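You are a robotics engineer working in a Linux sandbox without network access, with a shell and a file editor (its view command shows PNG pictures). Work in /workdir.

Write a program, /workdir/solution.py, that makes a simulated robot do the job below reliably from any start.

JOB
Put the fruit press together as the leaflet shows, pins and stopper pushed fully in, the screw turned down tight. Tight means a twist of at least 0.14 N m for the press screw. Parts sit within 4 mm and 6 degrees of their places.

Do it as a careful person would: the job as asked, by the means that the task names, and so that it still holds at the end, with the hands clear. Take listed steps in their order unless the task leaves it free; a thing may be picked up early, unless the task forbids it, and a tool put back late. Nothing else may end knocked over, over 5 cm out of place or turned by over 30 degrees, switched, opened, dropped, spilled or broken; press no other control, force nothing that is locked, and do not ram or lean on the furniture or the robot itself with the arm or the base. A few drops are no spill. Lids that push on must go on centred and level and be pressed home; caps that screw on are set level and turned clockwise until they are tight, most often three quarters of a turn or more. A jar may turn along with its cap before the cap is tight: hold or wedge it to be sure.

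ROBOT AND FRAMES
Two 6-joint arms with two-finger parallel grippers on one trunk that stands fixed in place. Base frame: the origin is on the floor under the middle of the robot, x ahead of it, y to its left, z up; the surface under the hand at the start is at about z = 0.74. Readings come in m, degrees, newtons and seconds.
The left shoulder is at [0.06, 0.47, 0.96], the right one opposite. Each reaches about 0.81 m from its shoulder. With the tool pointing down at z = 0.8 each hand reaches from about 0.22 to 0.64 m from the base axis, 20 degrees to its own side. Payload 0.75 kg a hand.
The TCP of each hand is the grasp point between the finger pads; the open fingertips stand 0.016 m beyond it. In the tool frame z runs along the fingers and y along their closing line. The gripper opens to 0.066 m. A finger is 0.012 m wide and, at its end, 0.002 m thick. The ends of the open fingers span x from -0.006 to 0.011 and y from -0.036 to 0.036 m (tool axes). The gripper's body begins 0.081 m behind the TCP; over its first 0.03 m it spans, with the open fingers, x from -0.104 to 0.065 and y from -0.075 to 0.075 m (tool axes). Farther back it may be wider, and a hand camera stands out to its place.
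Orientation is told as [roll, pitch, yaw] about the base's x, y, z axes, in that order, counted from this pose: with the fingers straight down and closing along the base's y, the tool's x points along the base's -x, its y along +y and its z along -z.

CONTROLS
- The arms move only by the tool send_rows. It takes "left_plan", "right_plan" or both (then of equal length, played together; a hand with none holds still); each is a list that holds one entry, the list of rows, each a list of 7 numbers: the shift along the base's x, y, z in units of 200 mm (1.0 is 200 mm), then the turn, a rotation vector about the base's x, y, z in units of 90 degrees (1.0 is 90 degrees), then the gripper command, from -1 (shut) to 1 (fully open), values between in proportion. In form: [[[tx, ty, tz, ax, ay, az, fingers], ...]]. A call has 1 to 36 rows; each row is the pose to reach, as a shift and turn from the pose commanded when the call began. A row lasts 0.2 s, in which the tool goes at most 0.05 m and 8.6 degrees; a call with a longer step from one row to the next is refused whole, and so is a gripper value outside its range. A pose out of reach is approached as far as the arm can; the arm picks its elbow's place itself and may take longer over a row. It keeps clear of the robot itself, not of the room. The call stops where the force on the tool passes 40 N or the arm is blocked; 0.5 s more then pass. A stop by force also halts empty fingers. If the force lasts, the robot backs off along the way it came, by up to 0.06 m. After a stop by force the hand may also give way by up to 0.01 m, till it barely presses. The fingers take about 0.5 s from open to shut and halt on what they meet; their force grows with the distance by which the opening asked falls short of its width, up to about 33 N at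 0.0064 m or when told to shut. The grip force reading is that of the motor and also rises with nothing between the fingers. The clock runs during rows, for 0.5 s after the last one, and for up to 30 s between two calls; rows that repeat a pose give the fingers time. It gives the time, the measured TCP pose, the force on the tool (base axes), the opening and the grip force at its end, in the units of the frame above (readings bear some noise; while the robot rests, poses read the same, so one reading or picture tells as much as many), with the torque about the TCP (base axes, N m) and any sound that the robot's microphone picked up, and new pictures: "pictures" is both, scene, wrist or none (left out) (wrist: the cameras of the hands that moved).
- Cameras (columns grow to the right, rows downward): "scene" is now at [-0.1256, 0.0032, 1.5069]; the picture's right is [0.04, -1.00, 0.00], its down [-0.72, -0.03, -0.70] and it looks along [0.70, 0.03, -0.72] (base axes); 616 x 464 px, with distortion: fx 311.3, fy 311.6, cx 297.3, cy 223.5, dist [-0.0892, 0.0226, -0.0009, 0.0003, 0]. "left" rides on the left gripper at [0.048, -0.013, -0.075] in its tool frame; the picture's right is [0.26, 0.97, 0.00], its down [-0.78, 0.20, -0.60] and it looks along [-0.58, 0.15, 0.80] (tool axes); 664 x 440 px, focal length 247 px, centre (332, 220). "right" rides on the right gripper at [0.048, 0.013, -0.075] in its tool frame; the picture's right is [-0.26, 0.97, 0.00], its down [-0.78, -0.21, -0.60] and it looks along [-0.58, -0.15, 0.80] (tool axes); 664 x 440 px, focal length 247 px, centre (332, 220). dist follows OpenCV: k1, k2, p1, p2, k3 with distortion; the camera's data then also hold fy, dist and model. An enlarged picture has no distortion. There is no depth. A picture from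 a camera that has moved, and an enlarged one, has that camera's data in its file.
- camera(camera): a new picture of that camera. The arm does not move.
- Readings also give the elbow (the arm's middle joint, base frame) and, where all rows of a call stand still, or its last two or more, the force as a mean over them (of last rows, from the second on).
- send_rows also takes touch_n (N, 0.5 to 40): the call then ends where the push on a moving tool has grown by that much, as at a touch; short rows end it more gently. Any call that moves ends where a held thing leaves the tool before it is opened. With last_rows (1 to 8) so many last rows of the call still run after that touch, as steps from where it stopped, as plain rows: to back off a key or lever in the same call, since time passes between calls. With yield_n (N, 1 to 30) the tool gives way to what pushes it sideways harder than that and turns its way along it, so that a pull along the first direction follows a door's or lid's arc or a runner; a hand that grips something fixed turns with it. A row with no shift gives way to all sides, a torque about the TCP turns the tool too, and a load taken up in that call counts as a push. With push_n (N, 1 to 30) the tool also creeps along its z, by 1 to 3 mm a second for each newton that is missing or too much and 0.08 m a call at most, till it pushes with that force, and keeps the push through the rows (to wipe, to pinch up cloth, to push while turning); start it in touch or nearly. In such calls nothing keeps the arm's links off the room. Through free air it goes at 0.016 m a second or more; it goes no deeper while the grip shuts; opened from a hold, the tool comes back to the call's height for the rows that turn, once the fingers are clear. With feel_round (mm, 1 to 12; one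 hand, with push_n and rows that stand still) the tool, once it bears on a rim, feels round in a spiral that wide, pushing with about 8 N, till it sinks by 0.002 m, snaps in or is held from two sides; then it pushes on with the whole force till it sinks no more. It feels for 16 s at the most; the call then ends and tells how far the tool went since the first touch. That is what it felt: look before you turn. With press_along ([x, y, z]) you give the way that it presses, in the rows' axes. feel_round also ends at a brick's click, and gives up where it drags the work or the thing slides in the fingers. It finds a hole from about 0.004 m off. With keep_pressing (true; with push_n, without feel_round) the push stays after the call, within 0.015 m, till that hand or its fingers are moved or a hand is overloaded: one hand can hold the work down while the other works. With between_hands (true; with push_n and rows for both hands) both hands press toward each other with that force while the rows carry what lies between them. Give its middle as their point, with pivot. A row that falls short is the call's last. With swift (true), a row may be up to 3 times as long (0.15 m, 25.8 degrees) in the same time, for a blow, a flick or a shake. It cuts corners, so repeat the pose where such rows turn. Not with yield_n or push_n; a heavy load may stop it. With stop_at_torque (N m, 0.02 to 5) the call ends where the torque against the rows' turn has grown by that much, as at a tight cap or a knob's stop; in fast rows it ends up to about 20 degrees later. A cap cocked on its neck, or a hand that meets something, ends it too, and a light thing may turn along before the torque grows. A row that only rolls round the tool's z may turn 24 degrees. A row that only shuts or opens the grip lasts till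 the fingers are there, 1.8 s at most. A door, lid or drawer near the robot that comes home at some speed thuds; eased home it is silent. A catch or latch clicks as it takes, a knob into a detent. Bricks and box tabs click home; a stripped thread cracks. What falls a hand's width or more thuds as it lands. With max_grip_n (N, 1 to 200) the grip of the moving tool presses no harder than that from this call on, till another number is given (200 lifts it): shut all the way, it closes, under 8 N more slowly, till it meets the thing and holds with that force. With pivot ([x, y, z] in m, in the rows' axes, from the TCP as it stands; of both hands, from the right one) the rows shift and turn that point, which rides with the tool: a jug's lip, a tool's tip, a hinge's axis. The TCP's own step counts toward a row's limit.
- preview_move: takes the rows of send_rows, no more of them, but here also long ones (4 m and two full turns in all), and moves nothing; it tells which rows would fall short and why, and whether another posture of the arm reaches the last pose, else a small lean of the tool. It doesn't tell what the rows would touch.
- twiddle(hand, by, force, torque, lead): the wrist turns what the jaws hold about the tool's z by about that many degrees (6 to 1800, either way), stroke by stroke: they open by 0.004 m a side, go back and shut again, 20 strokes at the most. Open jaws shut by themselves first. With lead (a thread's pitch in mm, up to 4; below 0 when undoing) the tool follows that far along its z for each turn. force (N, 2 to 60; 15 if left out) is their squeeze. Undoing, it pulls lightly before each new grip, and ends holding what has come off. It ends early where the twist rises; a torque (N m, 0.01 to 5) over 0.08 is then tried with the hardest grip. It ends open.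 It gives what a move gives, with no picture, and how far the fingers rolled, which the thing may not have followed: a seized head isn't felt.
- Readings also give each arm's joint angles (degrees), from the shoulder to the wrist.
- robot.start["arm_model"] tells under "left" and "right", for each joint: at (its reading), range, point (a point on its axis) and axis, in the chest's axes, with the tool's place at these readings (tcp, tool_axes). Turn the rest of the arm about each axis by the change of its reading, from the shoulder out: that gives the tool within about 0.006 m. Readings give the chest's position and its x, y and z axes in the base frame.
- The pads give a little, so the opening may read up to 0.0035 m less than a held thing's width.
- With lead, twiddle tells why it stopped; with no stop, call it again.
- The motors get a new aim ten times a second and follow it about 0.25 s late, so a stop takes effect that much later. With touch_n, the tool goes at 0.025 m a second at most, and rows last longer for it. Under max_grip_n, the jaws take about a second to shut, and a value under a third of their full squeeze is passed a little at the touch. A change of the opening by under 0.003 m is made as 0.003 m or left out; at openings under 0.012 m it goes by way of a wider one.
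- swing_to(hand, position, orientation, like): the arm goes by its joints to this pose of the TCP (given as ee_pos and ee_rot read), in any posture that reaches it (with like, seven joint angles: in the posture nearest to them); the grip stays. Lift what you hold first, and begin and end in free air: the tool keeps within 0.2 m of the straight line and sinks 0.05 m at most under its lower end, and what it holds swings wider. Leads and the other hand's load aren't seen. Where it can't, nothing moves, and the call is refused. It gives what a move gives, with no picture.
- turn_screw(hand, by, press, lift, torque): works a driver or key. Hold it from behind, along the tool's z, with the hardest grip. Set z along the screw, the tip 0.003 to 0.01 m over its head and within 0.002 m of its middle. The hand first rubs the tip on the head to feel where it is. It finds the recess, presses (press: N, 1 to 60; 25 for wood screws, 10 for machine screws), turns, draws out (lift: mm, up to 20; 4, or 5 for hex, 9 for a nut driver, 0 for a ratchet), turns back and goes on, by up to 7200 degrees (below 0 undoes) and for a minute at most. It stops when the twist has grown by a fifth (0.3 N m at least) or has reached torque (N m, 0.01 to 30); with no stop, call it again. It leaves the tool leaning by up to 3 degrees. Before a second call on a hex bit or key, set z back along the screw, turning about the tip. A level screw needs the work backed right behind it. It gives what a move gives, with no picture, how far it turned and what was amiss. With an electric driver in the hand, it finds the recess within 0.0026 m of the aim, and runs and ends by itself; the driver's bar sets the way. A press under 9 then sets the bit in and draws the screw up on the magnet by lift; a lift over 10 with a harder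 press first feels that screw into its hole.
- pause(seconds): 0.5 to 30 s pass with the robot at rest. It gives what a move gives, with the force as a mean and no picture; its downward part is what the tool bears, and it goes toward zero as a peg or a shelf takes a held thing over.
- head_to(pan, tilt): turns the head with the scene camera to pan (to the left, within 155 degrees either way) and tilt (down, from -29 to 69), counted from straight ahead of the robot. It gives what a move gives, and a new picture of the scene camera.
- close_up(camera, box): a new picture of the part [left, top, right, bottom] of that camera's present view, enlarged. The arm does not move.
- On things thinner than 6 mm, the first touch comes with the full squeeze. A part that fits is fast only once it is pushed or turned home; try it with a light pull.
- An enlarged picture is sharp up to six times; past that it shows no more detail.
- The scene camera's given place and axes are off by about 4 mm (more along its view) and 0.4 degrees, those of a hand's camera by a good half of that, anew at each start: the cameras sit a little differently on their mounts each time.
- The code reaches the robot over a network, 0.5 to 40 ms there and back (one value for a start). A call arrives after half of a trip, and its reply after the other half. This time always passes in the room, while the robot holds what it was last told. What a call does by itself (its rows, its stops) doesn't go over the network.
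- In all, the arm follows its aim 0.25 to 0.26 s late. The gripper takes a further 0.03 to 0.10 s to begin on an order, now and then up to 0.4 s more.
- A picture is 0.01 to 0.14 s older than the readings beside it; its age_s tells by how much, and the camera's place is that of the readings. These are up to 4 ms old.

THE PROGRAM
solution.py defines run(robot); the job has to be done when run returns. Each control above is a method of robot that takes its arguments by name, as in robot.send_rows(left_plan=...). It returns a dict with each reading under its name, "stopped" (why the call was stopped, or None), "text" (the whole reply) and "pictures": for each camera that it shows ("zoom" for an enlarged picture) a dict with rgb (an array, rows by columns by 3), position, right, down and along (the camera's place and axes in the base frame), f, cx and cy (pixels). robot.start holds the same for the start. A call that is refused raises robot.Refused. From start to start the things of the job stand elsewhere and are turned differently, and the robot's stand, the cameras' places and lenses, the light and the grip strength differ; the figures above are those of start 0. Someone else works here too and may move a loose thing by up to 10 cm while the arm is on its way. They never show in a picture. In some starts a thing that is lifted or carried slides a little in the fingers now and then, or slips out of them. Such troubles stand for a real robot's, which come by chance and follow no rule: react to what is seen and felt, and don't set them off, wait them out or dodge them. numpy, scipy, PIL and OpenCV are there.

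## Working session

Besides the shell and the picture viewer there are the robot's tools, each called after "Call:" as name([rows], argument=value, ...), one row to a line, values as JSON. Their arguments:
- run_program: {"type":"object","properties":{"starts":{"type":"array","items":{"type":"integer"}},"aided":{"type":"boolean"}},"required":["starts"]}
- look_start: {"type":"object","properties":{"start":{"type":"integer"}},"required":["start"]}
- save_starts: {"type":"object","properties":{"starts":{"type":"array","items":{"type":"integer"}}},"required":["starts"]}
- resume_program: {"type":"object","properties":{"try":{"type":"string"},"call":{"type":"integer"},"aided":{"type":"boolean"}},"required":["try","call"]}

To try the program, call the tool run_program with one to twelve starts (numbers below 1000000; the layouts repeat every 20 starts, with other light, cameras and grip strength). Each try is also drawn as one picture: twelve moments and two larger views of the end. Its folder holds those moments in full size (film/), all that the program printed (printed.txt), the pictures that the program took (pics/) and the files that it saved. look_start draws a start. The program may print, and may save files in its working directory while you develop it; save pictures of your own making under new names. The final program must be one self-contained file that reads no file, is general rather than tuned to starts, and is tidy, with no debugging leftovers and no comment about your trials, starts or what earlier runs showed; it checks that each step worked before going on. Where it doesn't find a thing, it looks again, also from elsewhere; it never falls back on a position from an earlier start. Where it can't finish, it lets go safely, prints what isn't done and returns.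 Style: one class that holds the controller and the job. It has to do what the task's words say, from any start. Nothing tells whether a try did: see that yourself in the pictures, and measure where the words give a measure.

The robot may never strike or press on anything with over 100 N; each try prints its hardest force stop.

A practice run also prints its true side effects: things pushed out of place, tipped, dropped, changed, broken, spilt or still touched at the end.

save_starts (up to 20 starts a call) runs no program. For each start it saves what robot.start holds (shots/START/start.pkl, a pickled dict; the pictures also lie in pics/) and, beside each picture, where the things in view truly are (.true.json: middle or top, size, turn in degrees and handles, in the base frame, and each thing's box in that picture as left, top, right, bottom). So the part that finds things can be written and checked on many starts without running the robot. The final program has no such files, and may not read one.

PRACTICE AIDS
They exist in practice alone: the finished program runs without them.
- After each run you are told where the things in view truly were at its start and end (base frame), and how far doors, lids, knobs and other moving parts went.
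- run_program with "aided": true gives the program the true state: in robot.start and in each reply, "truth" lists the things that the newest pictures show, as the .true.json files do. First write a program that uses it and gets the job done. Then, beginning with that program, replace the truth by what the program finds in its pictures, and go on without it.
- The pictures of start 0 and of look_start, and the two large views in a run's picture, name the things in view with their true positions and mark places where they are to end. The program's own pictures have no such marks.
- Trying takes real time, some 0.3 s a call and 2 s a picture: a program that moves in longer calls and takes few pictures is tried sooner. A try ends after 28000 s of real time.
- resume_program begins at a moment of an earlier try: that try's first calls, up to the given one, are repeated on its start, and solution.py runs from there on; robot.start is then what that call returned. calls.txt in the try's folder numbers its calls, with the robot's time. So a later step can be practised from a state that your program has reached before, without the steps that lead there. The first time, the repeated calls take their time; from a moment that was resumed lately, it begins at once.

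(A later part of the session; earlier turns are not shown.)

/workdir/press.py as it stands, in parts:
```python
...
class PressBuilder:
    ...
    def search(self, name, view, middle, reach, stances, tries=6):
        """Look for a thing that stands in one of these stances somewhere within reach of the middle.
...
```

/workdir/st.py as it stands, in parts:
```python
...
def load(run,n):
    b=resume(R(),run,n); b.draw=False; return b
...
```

```bash
cd /workdir; cat src/g_job.py; cat harness.py; cat st.py fs.py solution.py
```

```text
    # ------------------------------------------------------------ the job

    def say(self, *words):
        pass

    def slots(self):
        return [seat(self.pose['base'] @ at(yaw=yaw) @ at(STAVE_RADIUS, 0, SLOT_FLOOR), 12, 4, 0.75)
                for yaw in (22.5, 67.5, 157.5, 112.5, -22.5, -67.5, -112.5, -157.5)]

    def places(self):
        base = self.pose['base']
        ahead, shoulder, top = base[:3, 0], SLOT_FLOOR + STAVE_SHOULDER, SLOT_FLOOR + STAVE_TOP
        return {
            'wide hoop': seat(base @ at(z=PLATFORM), shoulder - PLATFORM, -10, 1, lead=top - shoulder, most=-10, snug='stave'),
            'narrow hoop': seat(base @ at(z=shoulder), top - shoulder, 6, 1, most=6, snug='stave'),
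            'plunger': seat(base @ at(z=PLATFORM), top - PLATFORM, 91, 1.2),
            'cap': seat(base @ at(z=159), 12, 9, 1.2),
            'yoke': seat(base @ at(z=SOCKET_FLOOR, yaw=90), 50, 50, 0.75),
            'pin 0': seat(base @ PIN_HOLES[0] @ at(z=-23), 24, 24, 0.75, ahead),
            'pin 1': seat(base @ PIN_HOLES[1] @ at(z=-23), 24, 24, 0.75, ahead),
            'screw': seat(pose_of(carry(self.pose['yoke'], 0.1884 * UP[None])[0], base[:3, :3]), 36, 35, 1.5, turns=[yaw + half for half in (0, 180) for yaw in (15, 30, 45, 60)]),
            'stopper': seat(base @ SPOUT @ at(z=-23), 24, 24, 1, ahead),
        }

    def choose_stave(self, index, costs):
        """The stave for this slot that leaves the easiest ones for the later slots."""
        waiting, options = [name for name in costs if name not in self.done], []
        for name in waiting:
            rest = np.array([costs[other][index + 1:] for other in waiting if other != name]).reshape(7 - index, 7 - index)
            plan = self.plan(name, self.slots()[index], ['left'])
            options.append((min(plan.cost, 99) + rest[linear_sum_assignment(rest)].sum(), name))
        return min(options)[1]

    def set_staves(self):
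        staves = [f'stave {k}' for k in range(8)]
        costs = {name: [min(self.plan(name, slot, ['left'], staves).cost, 99) for slot in self.slots()] for name in staves}
        for index, slot in enumerate(self.slots()):
            self.bring(self.choose_stave(index, costs), slot)

    def straighten(self):
        """See that all staves which are in stand upright; one that leans in its slot is pushed up."""
        for _ in range(10):
            self.clear_view()
            staves = {name: slot for name, slot in self.done.items() if kind_of(name) == 'stave'}
            views = [self.look('scene', self.bounds(*staves))]
            for name, slot in list(staves.items()) * 2:
                share = self.review(views, name, [slot.pose @ at(pitch=lean) for lean in (0, 8, -8)])
            leans = {name: np.degrees(self.pose[name][:3, 2] @ slot.pose[:3, 0]) for name, slot in staves.items()}
            self.say('leans', np.array(list(leans.values())))
            name = max(leans, key=lambda name: abs(leans[name]))
            if abs(leans[name]) < 2.5:
                return
            points = carry(self.pose[name], np.array([(1.7 if leans[name] > 0 else -6.8, 0, STAVE_TOP - 9)]) * MM)
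            self.poke(name, staves[name].pose, points, -np.sign(leans[name]) * staves[name].pose[:3, 0])
        raise RuntimeError('the staves do not stand upright')

    def crank_tool(self, azimuth):
        """The pose of the left hand that has its fingertips in the way of the screw's bar at this azimuth."""
        hub = carry(self.pose['screw'], BAR_HEIGHT * MM * UP[None])[0]
        heading = bearing(hub - SHOULDER['left'])
        heading += 0.25 * wrapped(azimuth - heading - 180)
        return self.fingertip(hub + turn('z', azimuth) @ (CRANK, 0, -0.007), tool_axes(heading, 57))

    def sweep(self, start, end, force=0):
        """Lead the fingertips clockwise round the screw. Returns the azimuth that they get to."""
        azimuths = np.linspace(start, end, int((start - end) / 7) + 4)[1:].tolist() + [end] * 3 * (force > 3)
        self.trace('left', map(self.crank_tool, azimuths), force * turn('z', end - 90)[:, 0])
        tip = carry(self.pose['left'], FINGERTIP[None] * MM)[0]
        return end + wrapped(bearing(tip - self.pose['screw'][:3, 3]) - end)

    def sight_screw(self):
        """Find how the yoke leans and how the screw stands in it."""
        views = [self.look('left'), self.look('scene', self.bounds('screw', 'yoke'))]
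        self.put('yoke', self.done['yoke'].pose)
        result = self.fit(views, {'left': self.hand_spread('left'), 'yoke': spread((1.3, 0.8, 0.5), (0.3, 1.5, 0.3))})
        if result.overall > 0.45:
            self.learn('left', result)
        share = self.review(views, 'screw', [self.pose['screw'] @ at(yaw=yaw) for yaw in range(0, 180, 15)])
        p, y = (inverse(self.pose['base']) @ self.pose[n] for n in ('screw', 'yoke'))
        self.say('screw %.2f %.2f' % (result.overall, share), p[:3, 3] * 1e3, bearing(p[:3, 1]) % 180, 'yoke', y[:3, 3] * 1e3, np.degrees(y[0, 2]))
        if share < 0.4:
            raise RuntimeError('the screw is not seen in the yoke')

    def to_go(self):
        """By about how many degrees the screw has to be turned until it bears on the cap."""
        return (self.pose['screw'][2, 3] - TABLE - (CAP_TOP + 1) * MM) / LEAD * 360

    def stroke(self):
        """Push the bar round by half a turn, harder where it resists. Tells whether it stood the hardest push."""
        facing = bearing(SHOULDER['left'] - self.pose['screw'][:3, 3])
        bar, end = facing + wrapped(bearing(self.pose['screw'][:3, 1]) - facing, 180), facing - 107
        self.travel('left', shifted(self.crank_tool(bar + 35), 0.035 * UP))
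        self.sight_screw()
        bar += wrapped(bearing(self.pose['screw'][:3, 1]) - bar, 180)
        self.glide('left', self.crank_tool(bar + 35))
        finger, force = self.sweep(bar + 35, np.clip(bar + 100 - self.to_go(), end, bar + 20)), 2
        while finger > end + 5 and force <= TIGHTENING_FORCE:
            before, finger = finger, self.sweep(finger, finger - (10 if force < 3 else 2), force)
            self.say('step', force, finger, self.arms['left'].force)
            force = force + 2 if before - finger < 3 else max(force - 2, 2) if before - finger > 8 else force
        turned = finger - 12 - bar
        self.put('screw', self.pose['screw'] @ at(z=turned / 360 * LEAD / MM, yaw=turned))
        self.glide('left', self.crank_tool(finger + 10), push=STILL)
        self.glide('left', shifted(self.pose['left'], 0.035 * UP))
        return force > TIGHTENING_FORCE

    def tighten(self):
        """Turn the screw down by its bar with the shut fingertips until it is on the cap and gives way no more."""
        self.park('right')
        self.parent['screw'], self.arms['left'].grip = 'yoke', 0
        for _ in range(16):
            if self.stroke():
                self.sight_screw()
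                if self.to_go() < 70:
                    return
        raise RuntimeError('the screw does not get tight')

    def stand_yoke_up(self):
        """Cranking leaves the yoke leaning in its sockets; a push at a leg brings it upright."""
        home = self.done['yoke'].pose
        for _ in range(4):
            self.clear_view()
            views = [self.look('scene', self.bounds('screw', 'yoke', 'base'))]
            self.review(views, 'yoke', [home @ at(z=25) @ at(roll=lean) @ at(z=-25) for lean in (0, 1.8, -1.8)])
            off = carry(inverse(home) @ self.pose['yoke'], np.array([(0, 0, 0.212)]))[0, 1]
            self.say('yoke off', off * 1e3)
            if abs(off) < 0.002:
                return
            points = carry(self.pose['yoke'], np.array([(leg, np.sign(off) * 7, 190) for leg in (-98, 98)]) * MM)
            self.poke('yoke', home, points, -np.sign(off) * home[:3, 1])

    def spots(self, name):
        """Free places on the table for putting a part down, between the two arms."""
        others = self.solids([thing for thing in self.things() if thing != name])
        stance = STANCES.get(kind_of(name), [at()])[0]
        for (x, y), yaw in product(sorted(product((340, 280, 400), range(-180, 181, 60)), key=lambda xy: abs(xy[1])), (0,)):
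            pose = at(x, y, TABLE / MM, yaw) @ stance
            if self.room(carry(pose, self.shape[name].skin) + 0.04 * UP, others, 0.05) > 0.039 and \
                    self.room(carry(pose, self.shape[name].skin) + 0.015 * UP, others, 0.05) > 0.0145:
                yield seat(pose, 0, 0, 2)

    def restage(self, name, place):
        """Move a part to a spot on the table from where one grasp serves to bring it to its place."""
        known, options = self.pose[name], []
        for spot in self.spots(name):
            first = self.plan(name, spot)
            self.put(name, spot.pose)
            options.append((first.cost + self.plan(name, place).cost, first, spot))
            self.put(name, known)
            self.say('spot', spot.pose[:3, 3], first.cost, options[-1][0])
            if options[-1][0] < 10:
                break
        cost, first, spot = min(options, key=lambda option: option[0], default=(np.inf, None, None))
        if cost == np.inf:
            raise RuntimeError(f'no grasp serves for the {name}')
        self.take(name, first)
        self.set_down(first.hand, spot)
        if not self.sight(first.hand, name):
            raise RuntimeError(f'the {name} has not stayed where it was put')

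    def shortfall(self, name, place):
        """How far a part is short of its place and how far beside it, in millimetres, and by how much it leans."""
        miss = (place.pose - self.pose[name])[:3, 3] / MM
        lean = np.degrees(np.linalg.norm(np.cross(place.pose[:3, 2], self.pose[name][:3, 2])))
        return miss @ place.axis, np.linalg.norm(np.cross(miss, place.axis)), lean

    def push_in(self, name, place, force):
        """Push a part that is short of its place: a pin is gripped for that, others are pressed down from above."""
        if place.axis @ UP > -0.5:
            plan = self.plan(name, place)
            self.say('regrip', name, plan.cost)
            self.grip(name, plan)
            self.push_home(plan.hand, place)
            self.let_go(plan.hand)
            return plan.hand
        skin = self.bounds(name)
        top = skin[skin[:, 2] > skin[:, 2].max() - 0.002]
        points = top[::len(top) // 6 + 1] if 'hoop' in name else [top.mean(axis=0)]
        return self.poke(name, self.homed(name, place), points, -UP, force, place.snug)

    def press_in(self, name, place, hand):
        """See that a part sits in its place, and push it there if it is short of it."""
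        for force in (2, 4, 7, 10, None):
            views = [self.look(hand), self.look('scene', self.bounds(name))]
            result = self.fit(views, {hand: self.hand_spread(hand), name: self.looseness(name)})
            if result.overall > 0.45:
                self.learn(hand, result)
            stages = np.arange(0, place.depth + place.lead + 0.004, 0.005)
            share = self.review(views, name, [shifted(self.pose[name], -out * place.axis) for out in stages])
            short, aside, lean = self.shortfall(name, place)
            self.say('<< seat', name, 'share %.2f short %.1f aside %.1f lean %.1f' % (share, short, aside, lean))
            if share < 0.4:
                raise RuntimeError(f'the {name} is not seen in its place')
            if short < 2:
                return
            if force:
                hand = self.push_in(name, place, force)
        raise RuntimeError(f'the {name} does not go fully in')

    def bring(self, name, place):
        """Bring a part into its place."""
        self.check_table()
        plan = self.plan(name, place)
        if plan.cost > 30:
            self.restage(name, place)
            plan = self.plan(name, place)
        self.say('>>', name, plan.hand, plan.cost, plan.grasp.pose[:3, 3] * 1e3, plan.grasp.pose[:3, 2], plan.grasp.bother)
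        self.take(name, plan)
        home = self.insert(plan.hand, place)
        if kind_of(name) in ('pin', 'stopper'):
            self.push_home(plan.hand, place)
        self.let_go(plan.hand)
        self.put(name, home)
        place.pose = home
        self.press_in(name, place, plan.hand)
        self.done[name] = place
        self.mark(name)

    def build(self):
        for hand in SIDE:
            self.wake(hand)
        self.survey()
        for hand in SIDE:
            self.calibrate(hand)
            self.park(hand)
        self.mark('ready')
        self.set_staves()
        self.assemble()

    def assemble(self):
        for name in ('wide hoop', 'narrow hoop', 'plunger', 'cap', 'yoke', 'pin 0', 'pin 1', 'screw'):
            if name not in self.done:
                if name in ('wide hoop', 'narrow hoop', 'plunger'):
                    self.straighten()
                self.bring(name, self.places()[name])
        self.finish_off()

    def finish_off(self):
        self.tighten()
        self.mark('tight')
        self.stand_yoke_up()
        for name in ('pin 0', 'pin 1'):
            self.press_in(name, self.done[name], self.push_in(name, self.done[name], 0))
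        self.bring('stopper', self.places()['stopper'])
        self.clear_view()
"""practice harness: logs calls, draws fits, saves state"""
import sys,os,pickle,time,traceback
sys.path.insert(0,'/workdir')
import press
from press import *
from dv import overlay
from PIL import Image
np.set_printoptions(precision=2,suppress=True,linewidth=200)
S6=np.array([1e3]*3+[57.3]*3)
class Rob:
    def __init__(s,r,n=0): s.r=r; s.n=n; s.start=r.start; s.Refused=r.Refused; s.last=r.start; s.truth={}; s.log=[]; s.moves=[]
    def __getattr__(s,k):
        f=getattr(s.r,k)
        def g(**kw):
            r=f(**kw); s.n+=1
            if 'left_ee_pos' in r:
                s.last=r
                if r['stopped']: print('#',s.n,'STOP',r['stopped'])
                for l in r['text'].split('\n'):
                    if any(w in l for w in('sound','heard','click','thud','crack','short','slip')): print('#',s.n,l[:150])
            if 'truth' in r: s.truth=r['truth']
            s.log.append((s.n,k,r.get('text')))
            return r
        return g
class Dev(PressBuilder):
    draw=True
    def fit(s,views,free,names=None,hunt=True):
        top=sys._getframe(1).f_code.co_name not in('search','review')
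        if top and s.draw: pre=pickle.dumps((s.pose,s.parent,free,names,hunt,[(v.camera,v.f,v.centre,v.n) for v in views]))
        r=PressBuilder.fit(s,views,free,names,hunt)
        if top and s.draw:
            os.makedirs('fits',exist_ok=True); s.k=getattr(s,'k',0)+1
            open(f'fits/{views[-1].n:04d}_{s.k}.pkl','wb').write(pre)
            for v in views: Image.fromarray(overlay(s,v,names)).save(f'fits/{v.n:04d}.jpg',quality=88)
        return r
    def review(s,views,name,guesses):
        r=PressBuilder.review(s,views,name,guesses)
        if s.draw:
            os.makedirs('fits',exist_ok=True)
            for v in views: Image.fromarray(overlay(s,v)).save(f'fits/{v.n:04d}.jpg',quality=88)
        return r
    def say(s,*w): print(s.robot.n,*[(x*S6).round(1) if isinstance(x,np.ndarray) and x.shape==(6,) else (round(x,3) if isinstance(x,float) else x) for x in w])
    def follow(s,hand,path,*a,**k):
        arm=s.arms[hand]; q0=arm.joints; tr=arm.trim.copy(); r=PressBuilder.follow(s,hand,path,*a,**k)
        s.robot.moves.append(dict(n=s.robot.n,hand=hand,q0=q0,path=np.array(path),q=arm.joints,trim=tr,holds=arm.holds,free=(a[0] if a else k.get('push')) is None,force=arm.force)); return r
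    def sight(s,hand,name,body=None,doubt=None,around=()):
        h0=s.pose[hand]; p0=s.pose[name]
        ok=PressBuilder.sight(s,hand,name,body,doubt,around); r=s.last_sight
        s.say('  sight',name,'all %.2f part %.2f/%d'%(r.overall,r.share[name],r.amount[name]),'hand',twist_between(h0,s.pose[hand]),'part',twist_between(p0,s.pose[name]),'w %.1f'%(s.arms[hand].width*1e3)); return ok
    def view_of(s,c,p):
        v=PressBuilder.view_of(s,c,p); v.n=s.robot.n; return v
    def mark(s,tag):
        d={k:v for k,v in s.__dict__.items() if k!='robot'}
        pickle.dump((d,s.robot.n,s.robot.start),open(f'state_{s.robot.n}.pkl','wb')); print('== MARK',tag,s.robot.n,'t',s.robot.last['time_s'])
def fresh(robot): return Dev(Rob(robot))
def resume(robot,run,n):
    import glob
    d,n,start=pickle.load(open(glob.glob(f'/workdir/runs/{run:03d}_*/state_{n}.pkl')[0] if isinstance(run,int) else f'/workdir/runs/{run}/state_{n}.pkl','rb'))
    b=Dev.__new__(Dev); b.__dict__.update(d); b.robot=Rob(robot,n); b.robot.start=start
    for name in b.things(): b.shape[name]=SHAPES[kind_of(name)]
    if isinstance(b.done,list): b.done={n:(b.places()[n] if n in b.places() else b.slots()[k]) for k,n in enumerate(b.done)}
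    for n,p in b.places().items():
        if n not in b.done and b.shortfall(n,p)[1]<6 and abs(b.shortfall(n,p)[0])<6: b.done[n]=p
    for h,a in b.arms.items():
        for f in (1,-1): b.shape[f'{h} finger {f}']=finger_shape(f)
        if h+' grip' not in b.pose: b.add(h+' grip',None,b.pose[h],h)
        a.__dict__.setdefault('adrift',False); a.__dict__.setdefault('held_width',a.width)
        if a.trim.ndim>1: a.trim=a.trim[0]*.3
    return b
def finish(b): pickle.dump(b.robot.log,open('log.pkl','wb')); pickle.dump(b.robot.moves,open('moves.pkl','wb'))
"""offline: load a marked state"""
import sys; sys.path.insert(0,'/workdir')
from harness import *
class R: start=None; Refused=Exception
def load(run,n):
    b=resume(R(),run,n); b.draw=False; return b
def show(b,names=None):
    for n in names or b.things():
        p=b.pose[n]; print(n,(p[:3,3]*1e3).round(1),'yaw %.1f'%bearing(p[:3,0]),'z',p[:3,2].round(3))
import sys,glob
from dv import *
from PIL import ImageDraw
run=sorted(glob.glob(f"/workdir/runs/{sys.argv[1]}*"))[0]; ims=[]
for n in sys.argv[4:]:
    f=glob.glob(f'{run}/pics/{int(n[1:]):03d}_*.png')[0] if n[0]=='r' else f'{run}/fits/{int(n):04d}.jpg'
    i=Image.open(f).convert('RGB'); ImageDraw.Draw(i).text((3,3),n,fill=(255,255,0),font_size=20); ims.append(np.array(i))
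sheet(ims,int(sys.argv[2]),sc=float(sys.argv[3]))
import sys; sys.path.insert(0,'/workdir')
from harness import *
def run(robot):
    b=fresh(robot)
    try: b.build()
    except Exception: traceback.print_exc(limit=-3); b.mark('fail')
    finish(b); print('\n'*1500)
```

```bash
cd /workdir; grep -v "sight\|^$" runs/036_start25/printed.txt | sed -n 1,140p | cut -c1-200
```

```text
== MARK ready 41 t 76.4
41 >> stave 3 left 1.042 [ -2.5   0.  108. ] [ 0.   -0.87 -0.5 ] 0.0
49 leave 0.0 0.012
56 settled True [-0.  -0.1  3.6  0.2 -0.1  0.1]
57 pressed [-0.2 -0.  -3.2 -0.   0.1  0.3]
58 deeper 0 [ 0.4 -0.1 -9.5 -0.1  0.1  0.2]
59 deeper 0 [ -0.3  -0.4 -11.6  -0.   -0.1   0. ]
61 in 12.0 [  0.3   0.  -11.2   0.3  -0.3   0.4]
65 << seat stave 3 share 0.82 short 0.1 aside 0.2 lean 0.1
== MARK stave 3 65 t 135.3
65 >> stave 4 left 1.419 [ -2.5   0.  108. ] [ 0.   -0.5  -0.87] 0.0
76 leave 0.034 0.012
82 settled True [ 0.3 -0.1  3.9  0.1 -0.1  0.1]
83 pressed [ 0.2  0.6 -3.2  0.1 -0.1  0. ]
84 deeper 0 [ -0.3  -0.4 -11.2  -0.1  -0.1   0.2]
86 in 12.0 [ -0.3  -0.2 -10.9   0.1  -0.1   0.3]
90 << seat stave 4 share 0.75 short 0.2 aside 0.3 lean 0.2
== MARK stave 4 90 t 175.9
90 >> stave 1 left 2.715 [ -2.5   0.  108. ] [ 0.    0.64 -0.77] 0.0
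98 leave 1.745 0.012
107 settled True [-0.1 -0.4  3.2 -0.2  0.   0.2]
108 pressed [-0.  -0.8 -2.5 -0.   0.2  0.3]
109 pressed [ -1.5   1.2 -10.7   0.3   0.2  -0. ]
110 deeper 2 [ -0.6   0.2 -11.1  -0.1   0.2   0.1]
112 in 12.0 [ -0.2  -0.2 -10.9  -0.3  -0.    0.1]
116 << seat stave 1 share 0.81 short -0.0 aside 0.4 lean 0.2
== MARK stave 1 116 t 215.8
116 >> stave 5 left 1.995 [ -2.5   0.  108. ] [ 0.   -0.64 -0.77] 0.0
124 leave 1.156 0.004
130 settled True [ 0.1  0.1  4.4  0.2 -0.2 -0. ]
131 pressed [ 1.  -0.8 -1.1 -0.2 -0.3 -0.2]
132 pressed [ 0.8 -0.8 -0.7 -0.1 -0.2  0.1]
138 settled False [ 0.1 -0.7  5.8  0.2  0.5  0.4]
139 pressed [ 1.2  0.1 -2.1 -0.1 -0.3 -0.1]
140 pressed [ 0.2  1.3 -6.2  0.3  0.1 -0. ]
142 in 4.0 [-1.4  0.8 -6.2  0.1  0.8 -0.2]
146 << seat stave 5 share 0.73 short -0.0 aside 1.4 lean 0.3
== MARK stave 5 146 t 264.4
146 >> stave 7 left 7.059 [-10.78   0.   122.47] [ 0.77  0.   -0.64] 1.5
154 leave 4.22 0.004
163 settled False [ 0.2 -0.7  6.7  0.1 -0.3 -0.3]
164 pressed [-0.5  0.7 -4.9  0.   0.1 -0.1]
166 in 4.0 [-0.2  0.4 -5.2 -0.1  0.  -0. ]
170 << seat stave 7 share 0.92 short 0.0 aside 0.1 lean 0.2
== MARK stave 7 170 t 299.9
170 >> stave 6 left 7.547 [-10.78   0.   122.47] [ 0.77  0.   -0.64] 1.5
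179 leave 6.754 0.004
187 settled True [-0.2  0.3  4.9 -0.3 -0.2  0.2]
188 pressed [-0.2  0.4 -8.   0.1  0.3  0.1]
190 in 4.0 [-0.4  0.5 -8.2  0.2  0.4  0. ]
194 << seat stave 6 share 0.83 short -0.2 aside 0.4 lean 0.3
== MARK stave 6 194 t 334.3
194 >> stave 0 left 0.377 [ -2.5   0.  108. ] [ 0.    0.64 -0.77] 0.0
204 leave 0.288 0.012
213 settled False [-0.8 -0.7  5.2 -0.3  0.2 -0.2]
214 pressed [-0.8 -0.5 -4.3 -0.2  0.1 -0.3]
215 deeper 0 [  0.1  -0.4 -11.   -0.   -0.2   0. ]
217 in 12.0 [  0.1  -0.2 -11.2   0.1  -0.    0.1]
221 << seat stave 0 share 0.75 short -0.0 aside 0.3 lean 0.3
== MARK stave 0 221 t 372.2
221 >> stave 2 left 1.447 [ -2.5   0.  108. ] [ 0.    0.5  -0.87] 0.3
230 leave 0.067 0.012
240 settled False [ 0.4 -1.   5.5  0.1  0.4  0.3]
241 pressed [-0.8  0.7 -6.2  0.1 -0.  -0.1]
242 deeper 0 [  0.2   0.2 -10.6  -0.1  -0.   -0.2]
243 deeper 2 [ 0.5 -0.8 -9.6 -0.2 -0.1 -0.2]
244 deeper 4 [  0.5  -0.2 -10.8  -0.   -0.1  -0.1]
245 deeper 6 [  0.2  -0.1 -10.8  -0.1  -0.2   0.1]
246 deeper 8 [  0.3  -0.2 -10.8  -0.2  -0.3   0.2]
248 in 12.0 [  0.4   0.2 -10.8   0.1  -0.2   0.1]
252 << seat stave 2 share 0.85 short 0.9 aside 1.1 lean 0.6
== MARK stave 2 252 t 420.6
254 leans [10.79 -0.13 -0.05  0.52 10.78 -0.13  0.01 -0.29]
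254 poke stave 3 9.554 left [ 0.59 -0.39 -0.71] 30.5
261 poked [-0.3 -0.   3.7 -0.4 -0.3  0.1]
265 leans [ 0.11  0.03 -0.07 -0.05 10.79 -0.2   0.09 -0.29]
265 poke stave 7 inf
Traceback (most recent call last):
  File "/workdir/press.py", line 1651, in assemble
    self.straighten()
    ~~~~~~~~~~~~~~~^^
  File "/workdir/press.py", line 1471, in straighten
    self.poke(name, staves[name].pose, points, -np.sign(leans[name]) * staves[name].pose[:3, 0])
    ~~~~~~~~~^^^^^^^^^^^^^^^^^^^^^^^^^^^^^^^^^^^^^^^^^^^^^^^^^^^^^^^^^^^^^^^^^^^^^^^^^^^^^^^^^^^
  File "/workdir/press.py", line 1403, in poke
    raise RuntimeError(f'no finger gets to the {name}')
RuntimeError: no finger gets to the stave 7
== MARK fail 265 t 455.6
```

```bash
cd /workdir; ls runs/036_start25/fits/*.jpg | tr '\n' ' ' | sed 's/runs\/036_start25\/fits\///g'; nproc; free -g
```

```text
0009.jpg 0010.jpg 0011.jpg 0012.jpg 0013.jpg 0014.jpg 0015.jpg 0016.jpg 0017.jpg 0020.jpg 0023.jpg 0026.jpg 0028.jpg 0032.jpg 0035.jpg 0038.jpg 0040.jpg 0043.jpg 0044.jpg 0048.jpg 0049.jpg 0051.jpg 0052.jpg 0054.jpg 0055.jpg 0060.jpg 0061.jpg 0064.jpg 0065.jpg 0067.jpg 0068.jpg 0075.jpg 0076.jpg 0078.jpg 0079.jpg 0081.jpg 0082.jpg 0085.jpg 0086.jpg 0089.jpg 0090.jpg 0092.jpg 0093.jpg 0097.jpg 0098.jpg 0101.jpg 0102.jpg 0104.jpg 0105.jpg 0111.jpg 0112.jpg 0115.jpg 0116.jpg 0118.jpg 0119.jpg 0123.jpg 0124.jpg 0126.jpg 0127.jpg 0129.jpg 0130.jpg 0134.jpg 0135.jpg 0141.jpg 0142.jpg 0145.jpg 0146.jpg 0148.jpg 0149.jpg 0153.jpg 0154.jpg 0156.jpg 0157.jpg 0159.jpg 0160.jpg 0165.jpg 0166.jpg 0169.jpg 0170.jpg 0172.jpg 0173.jpg 0178.jpg 0179.jpg 0181.jpg 0182.jpg 0184.jpg 0185.jpg 0189.jpg 0190.jpg 0193.jpg 0194.jpg 0196.jpg 0197.jpg 0203.jpg 0204.jpg 0206.jpg 0207.jpg 0209.jpg 0210.jpg 0216.jpg 0217.jpg 0220.jpg 0221.jpg 0223.jpg 0224.jpg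 0229.jpg 0230.jpg 0233.jpg 0234.jpg 0236.jpg 0237.jpg 0247.jpg 0248.jpg 0251.jpg 0252.jpg 0254.jpg 0256.jpg 0257.jpg 0265.jpg 2
               total        used        free      shared  buff/cache   available
Mem:               3           0           3           0           0           3
Swap:              0           0           0
```

```bash
cd /workdir; python fs.py 036_start25 3 0.68 157 160 166 170 179 182 185 190 194
```

```text
(no output)
```

View /workdir/tmp/m.png

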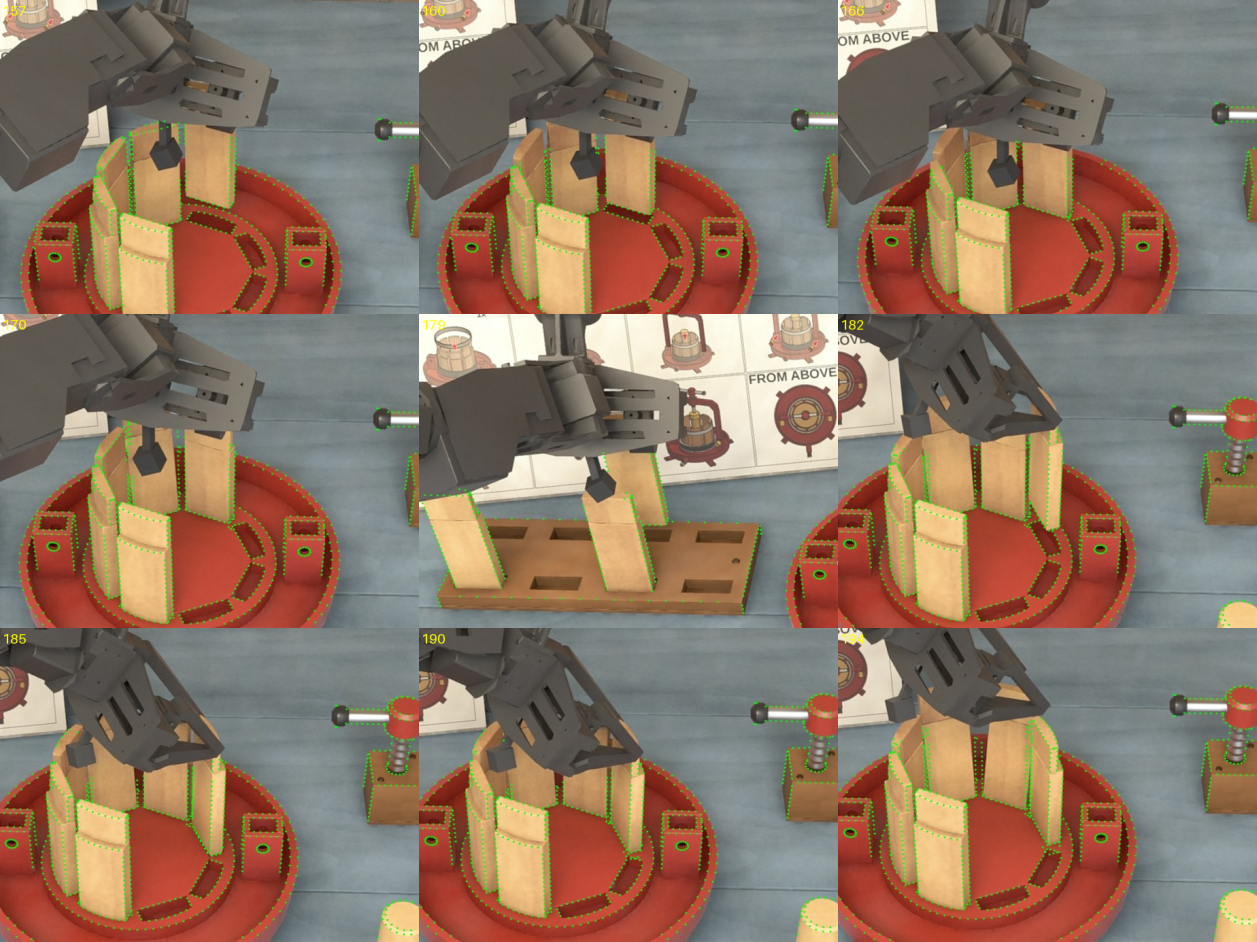

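```bash
cd /workdir; python fs.py 036_start25 3 0.8 184 189 193 185 190 194
```

```text
(no output)
```

View /workdir/tmp/m.png

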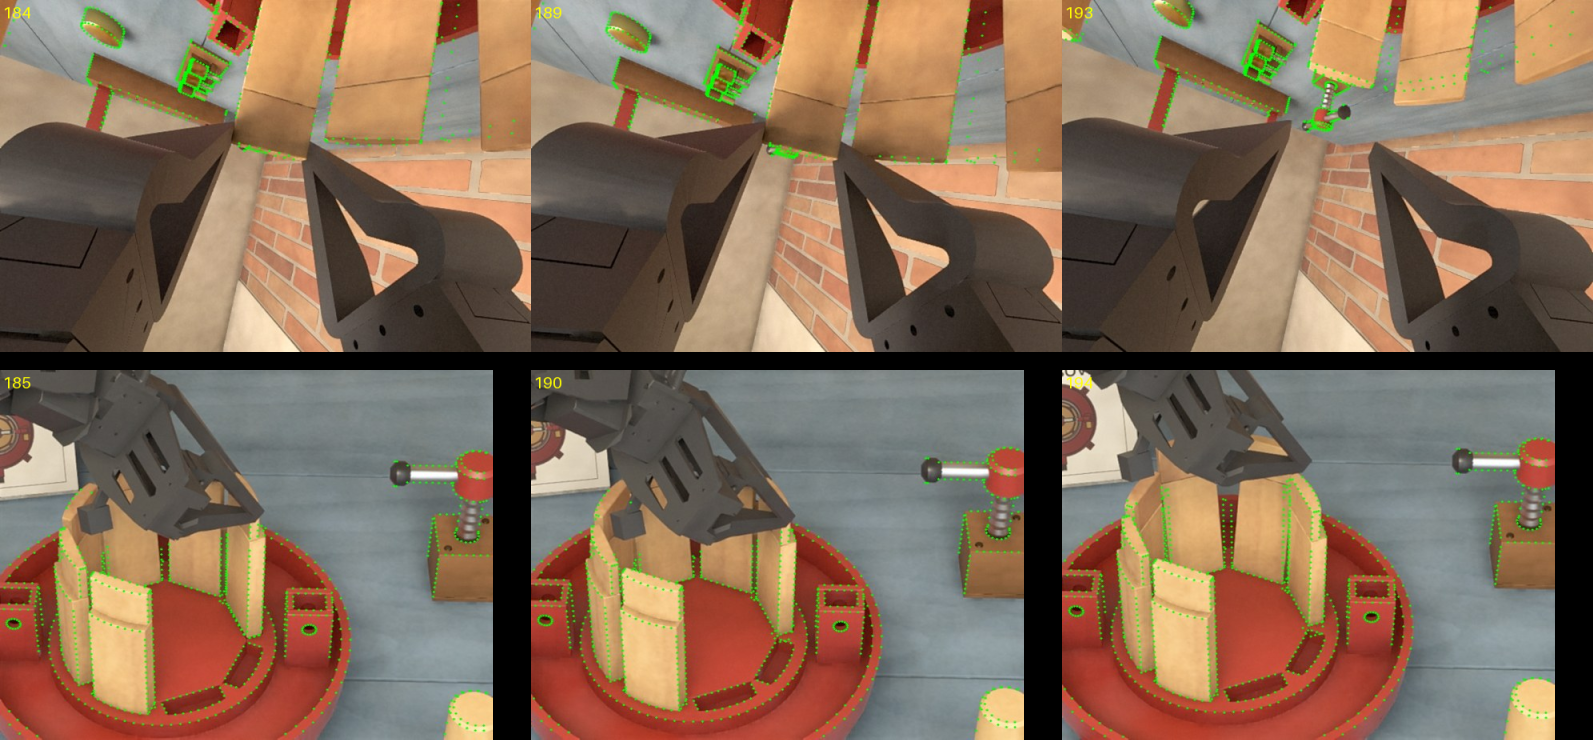

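```bash
cd /workdir; for s in 21 23 24 25 26 27; do echo "== $s"; grep -v "sight\|^$" runs/036_start$s/printed.txt | awk '/>> stave/{k++} (k==5||k==6)&&(/>> stave/||/ in /||/leave/){print} /leans/&&!d{print; d=1}' | cut -c1-120; grep "sight\|<< seat" runs/036_start$s/printed.txt | head -0; done; python - <<'E'
import pickle,re
for s in (21,23,24,25,26,27):
    log=pickle.load(open(f'/workdir/runs/036_start{s}/log.pkl','rb'))
    ws=[(n,float(re.search(r'left_gripper_width: ([\d.]+)',t).group(1))*1e3) for n,k,t in log if t and 'left_gripper_width' in t]
    print(s,[(n,round(a,1),round(b,1)) for (m,a),(n,b) in zip(ws,ws[1:]) if 33<a<40 and b>a+2 and n<260])
E
```

```text
== 21
137 >> stave 7 left 6.432 [-17.2   -0.   114.81] [ 0.77  0.   -0.64] 1.8
147 leave 4.434 0.004
156 in 4.0 [ 0.4  0.5 -5.2  0.  -0.4  0.3]
160 >> stave 6 left 7.344 [-10.78   0.   122.47] [ 0.77  0.   -0.64] 1.5
169 leave 4.102 0.004
181 in 4.0 [-0.1 -0.8 -5.4 -0.1  0.1  0.1]
235 leans [10.47  0.23  0.15  0.18  0.31 -0.07 -0.06  0.81]
== 23
142 >> stave 7 left 5.427 [-10.78   0.   122.47] [ 0.77  0.   -0.64] 1.5
151 leave 3.017 0.004
163 in 4.0 [ 0.9 -0.9 -3.9 -0.2 -0.5  0.1]
167 >> stave 6 left 7.504 [-10.78   0.   122.47] [ 0.77  0.   -0.64] 1.5
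175 leave 2.703 0.004
187 in 4.0 [-0.3  0.3 -3.2  0.1 -0.1  0. ]
264 leans [-0.33  0.26 -0.33  0.04  0.18 -0.07  0.54  0.29]
== 24
141 >> stave 7 left 7.507 [-17.2   -0.   114.81] [ 0.77  0.   -0.64] 1.8
151 leave 4.954 0.004
160 in 4.0 [ 0.3  0.7 -5.6 -0.2 -0.7  0.1]
164 >> stave 6 left 6.494 [-10.78   0.   122.47] [ 0.77  0.   -0.64] 1.5
174 leave 5.213 0.004
187 in 4.0 [ 0.2  0.1 -3.1 -0.1 -0.1 -0. ]
242 leans [10.77  0.13  0.36  0.07  0.07 -0.    0.06  0.04]
== 25
146 >> stave 7 left 7.059 [-10.78   0.   122.47] [ 0.77  0.   -0.64] 1.5
154 leave 4.22 0.004
166 in 4.0 [-0.2  0.4 -5.2 -0.1  0.  -0. ]
170 >> stave 6 left 7.547 [-10.78   0.   122.47] [ 0.77  0.   -0.64] 1.5
179 leave 6.754 0.004
190 in 4.0 [-0.4  0.5 -8.2  0.2  0.4  0. ]
254 leans [10.79 -0.13 -0.05  0.52 10.78 -0.13  0.01 -0.29]
== 26
144 >> stave 7 left 6.062 [-17.2   -0.   114.81] [ 0.77  0.   -0.64] 1.8
154 leave 5.328 0.007
166 in 7.0 [ -0.5  -0.3 -10.    0.1   0.   -0.2]
170 >> stave 6 left 9.832 [-10.78   0.   122.47] [ 0.77  0.   -0.64] 1.5
180 leave 8.395 0.004
192 in 4.0 [-1.1  0.2 -9.9 -0.2  0.3 -0.2]
267 leans [10.81  0.01  0.02  0.44 10.49 -0.25  0.08  0.62]
== 27
147 >> stave 7 left 5.214 [-10.78   0.   122.47] [ 0.77  0.   -0.64] 1.5
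156 leave 4.952 0.012
166 in 12.0 [  0.2  -0.8 -12.1  -0.2  -0.3  -0.4]
170 >> stave 6 left 5.695 [-17.2   -0.   114.81] [ 0.77  0.   -0.64] 1.8
179 leave 3.338 0.004
191 in 4.0 [ 0.1  0.  -2.9 -0.  -0.1 -0.1]
260 leans [10.81 -0.16 -0.14  0.41 10.8  -0.04  0.12 -0.11]
21 [(25, 36.0, 66.1), (157, 38.0, 43.9), (182, 37.8, 43.7)]
23 [(25, 36.1, 66.1), (164, 37.8, 43.7), (188, 37.8, 43.7)]
24 [(25, 36.0, 65.9), (161, 37.8, 43.8), (188, 37.8, 43.8)]
25 [(25, 36.0, 66.0), (167, 37.9, 43.7), (191, 37.9, 43.7)]
26 [(25, 36.0, 66.0), (167, 38.0, 43.9), (193, 38.0, 43.9)]
27 [(25, 36.0, 66.0), (167, 38.0, 43.9), (192, 38.0, 43.9)]
```

```bash
cd /workdir; grep -v "^$" runs/036_start23/printed.txt | sed -n '/MARK pin 1/,$p' | cut -c1-220; python - <<'E'
import pickle,re
log=pickle.load(open(f'/workdir/runs/036_start23/log.pkl','rb'))
for n,k,t in log:
    if n>499 and t and 'right_ee_pos' in t:
        print(n,k,*[l.split(':',1)[1] for l in t.split('\n') if l.startswith(('right_ee','right_ft_force','right_gripper_w','right_joint'))])
E
ls runs/036_start23/fits/05*.jpg
```

```text
== MARK pin 1 499 t 854.6
499 >> screw right 1.338 [-4.33 -0.76 75.9 ] [ 0.95  0.17 -0.26] 0.5
504   sight screw all 0.72 part 0.72/145 hand [-0.5  0.3 -0.8 -0.  -0.1  0.1] part [-0.2  0.1  0.1  0.  -0.  -0.1] w 36.1
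# 508 STOP stopped in row 3 (right hand): the force on the tool passed its limit at 40 N (the readings are from after the stop); the commanded pose is now the measured one
510   sight screw all 0.72 part 0.67/71 hand [-0.  -0.4 -1.   0.1 -0.  -0.1] part [-2.9 -2.7  2.3 -0.5  3.5 -0.8] w 14.6
510 leave 0.336 0.036
# 511 STOP stopped in row 4 (right hand): the force on the tool passed its limit at 40 N (the readings are from after the stop); the commanded pose is now the measured one
Traceback (most recent call last):
  File "/workdir/press.py", line 1008, in travel
    self.follow(hand, path)
    ~~~~~~~~~~~^^^^^^^^^^^^
  File "/workdir/harness.py", line 44, in follow
    arm=s.arms[hand]; q0=arm.joints; tr=arm.trim.copy(); r=PressBuilder.follow(s,hand,path,*a,**k)
                                                           ~~~~~~~~~~~~~~~~~~~^^^^^^^^^^^^^^^^^^^^
  File "/workdir/press.py", line 995, in follow
    raise RuntimeError(f'the {hand} arm was stopped on its way')
RuntimeError: the right arm was stopped on its way
== MARK fail 511 t 883.6
500 send_rows  [0.2415, -0.5647, 1.1156]  [-1.3, 1.8, 1.9]  [0.4, 1.0, 0.9]  0.0462  [-25.6, -27.4, 0.0, 105.6, -2.1, 102.9, -28.0]
501 send_rows  [0.2415, -0.5647, 1.1156]  [-1.3, 1.8, 1.9]  [0.4, 0.1, -0.4]  0.0462  [-25.6, -27.5, 0.0, 105.6, -2.1, 102.9, -28.0]
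502 send_rows  [0.649, -0.1655, 0.8345]  [-14.8, -76.2, 26.7]  [-4.0, -3.4, -0.5]  0.0361  [33.7, 51.9, 0.0, 84.7, -143.4, 38.1, 151.4]
505 send_rows  [0.6886, -0.1605, 0.8221]  [-14.6, -75.7, 26.1]  [1.7, 0.2, -2.0]  0.0361  [31.9, 58.9, 0.0, 71.5, -139.6, 32.2, 145.7]
506 send_rows  [0.6881, -0.1586, 0.8248]  [-16.4, -76.4, 28.0]  [1.0, 0.9, -1.3]  0.0361  [32.1, 58.8, 0.0, 71.5, -140.1, 32.9, 145.9]
507 send_rows  [0.6876, -0.1568, 0.825]  [-13.6, -76.6, 25.3]  [5.9, 3.7, 0.8]  0.0146  [32.2, 58.8, 0.0, 71.5, -140.5, 32.8, 146.9]
508 send_rows  [0.6871, -0.1572, 0.8253]  [-11.4, -75.9, 23.3]  [6.0, 1.8, 0.0]  0.0146  [32.1, 58.4, 0.0, 71.8, -139.7, 31.9, 146.5]
511 send_rows  [0.687, -0.1573, 0.8257]  [-10.4, -76.2, 22.3]  [2.7, 0.4, -0.1]  0.0146  [32.1, 58.4, 0.0, 71.9, -140.4, 32.1, 147.4]
runs/036_start23/fits/0503.jpg
runs/036_start23/fits/0504.jpg
runs/036_start23/fits/0509.jpg
runs/036_start23/fits/0510.jpg
```

```bash
cd /workdir; python fs.py 036_start23 2 0.9 503 504 509 510; grep -v "^$" runs/030*/printed.txt | grep -A8 ">> screw" | cut -c1-200; grep -v "^$" runs/029*/printed.txt | grep -A8 ">> screw" | cut -c1-200
```

```text
194 >> screw right 0.805 [-4.33 -0.76 75.9 ] [ 0.95  0.17 -0.26] 0.5
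199   sight screw all 0.73 part 0.72/141 hand [ 0.3  0.6 -0.1  0.1 -0.1 -0. ] part [-0.1  0.   0.   0.1  0.1 -0.7] w 35.6
204   sight screw all 0.66 part 0.64/71 hand [-0.3 -0.4 -0.3 -0.1 -0.   0.1] part [-1.4 -1.1  0.2 -0.5  0.3  1.4] w 15.0
204 leave 0.273 0.036
207   sight screw all 0.62 part 0.67/73 hand [ 0.4 -0.3  0.7  0.2 -0.  -0.1] part [ 0.8  0.1  0.7  0.4 -0.1 -0.7] w 14.8
210   sight screw all 0.64 part 0.68/77 hand [-0.1 -0.1 -0.5  0.1  0.  -0. ] part [-0.2 -0.1 -0.5  0.   0.1 -0.1] w 14.8
210 settled True [ 0.2  0.2  2.2 -0.1  0.3 -0.1]
211 pressed [ 0.1 -0.4 -6.5 -0.2  0.2 -0.2]
212 deeper 0 [  0.6   0.6 -36.   -0.2  -0.2   0.1]
194 >> screw right 3.908 [ 0.  0. 97.] [ 0.54  0.77 -0.34] 0.3
198   sight screw all 0.77 part 0.82/113 hand [-1.1  1.8 -2.6 -0.   0.2  0.2] part [-0.1  0.2 -0.   0.4  0.  -0.2] w 53.6
Traceback (most recent call last):
  File "/workdir/press.py", line 1536, in bring
    self.take(name, plan)
    ~~~~~~~~~^^^^^^^^^^^^
  File "/workdir/press.py", line 1248, in take
    raise RuntimeError(f'the hand does not get to the {name}')
RuntimeError: the hand does not get to the screw
```

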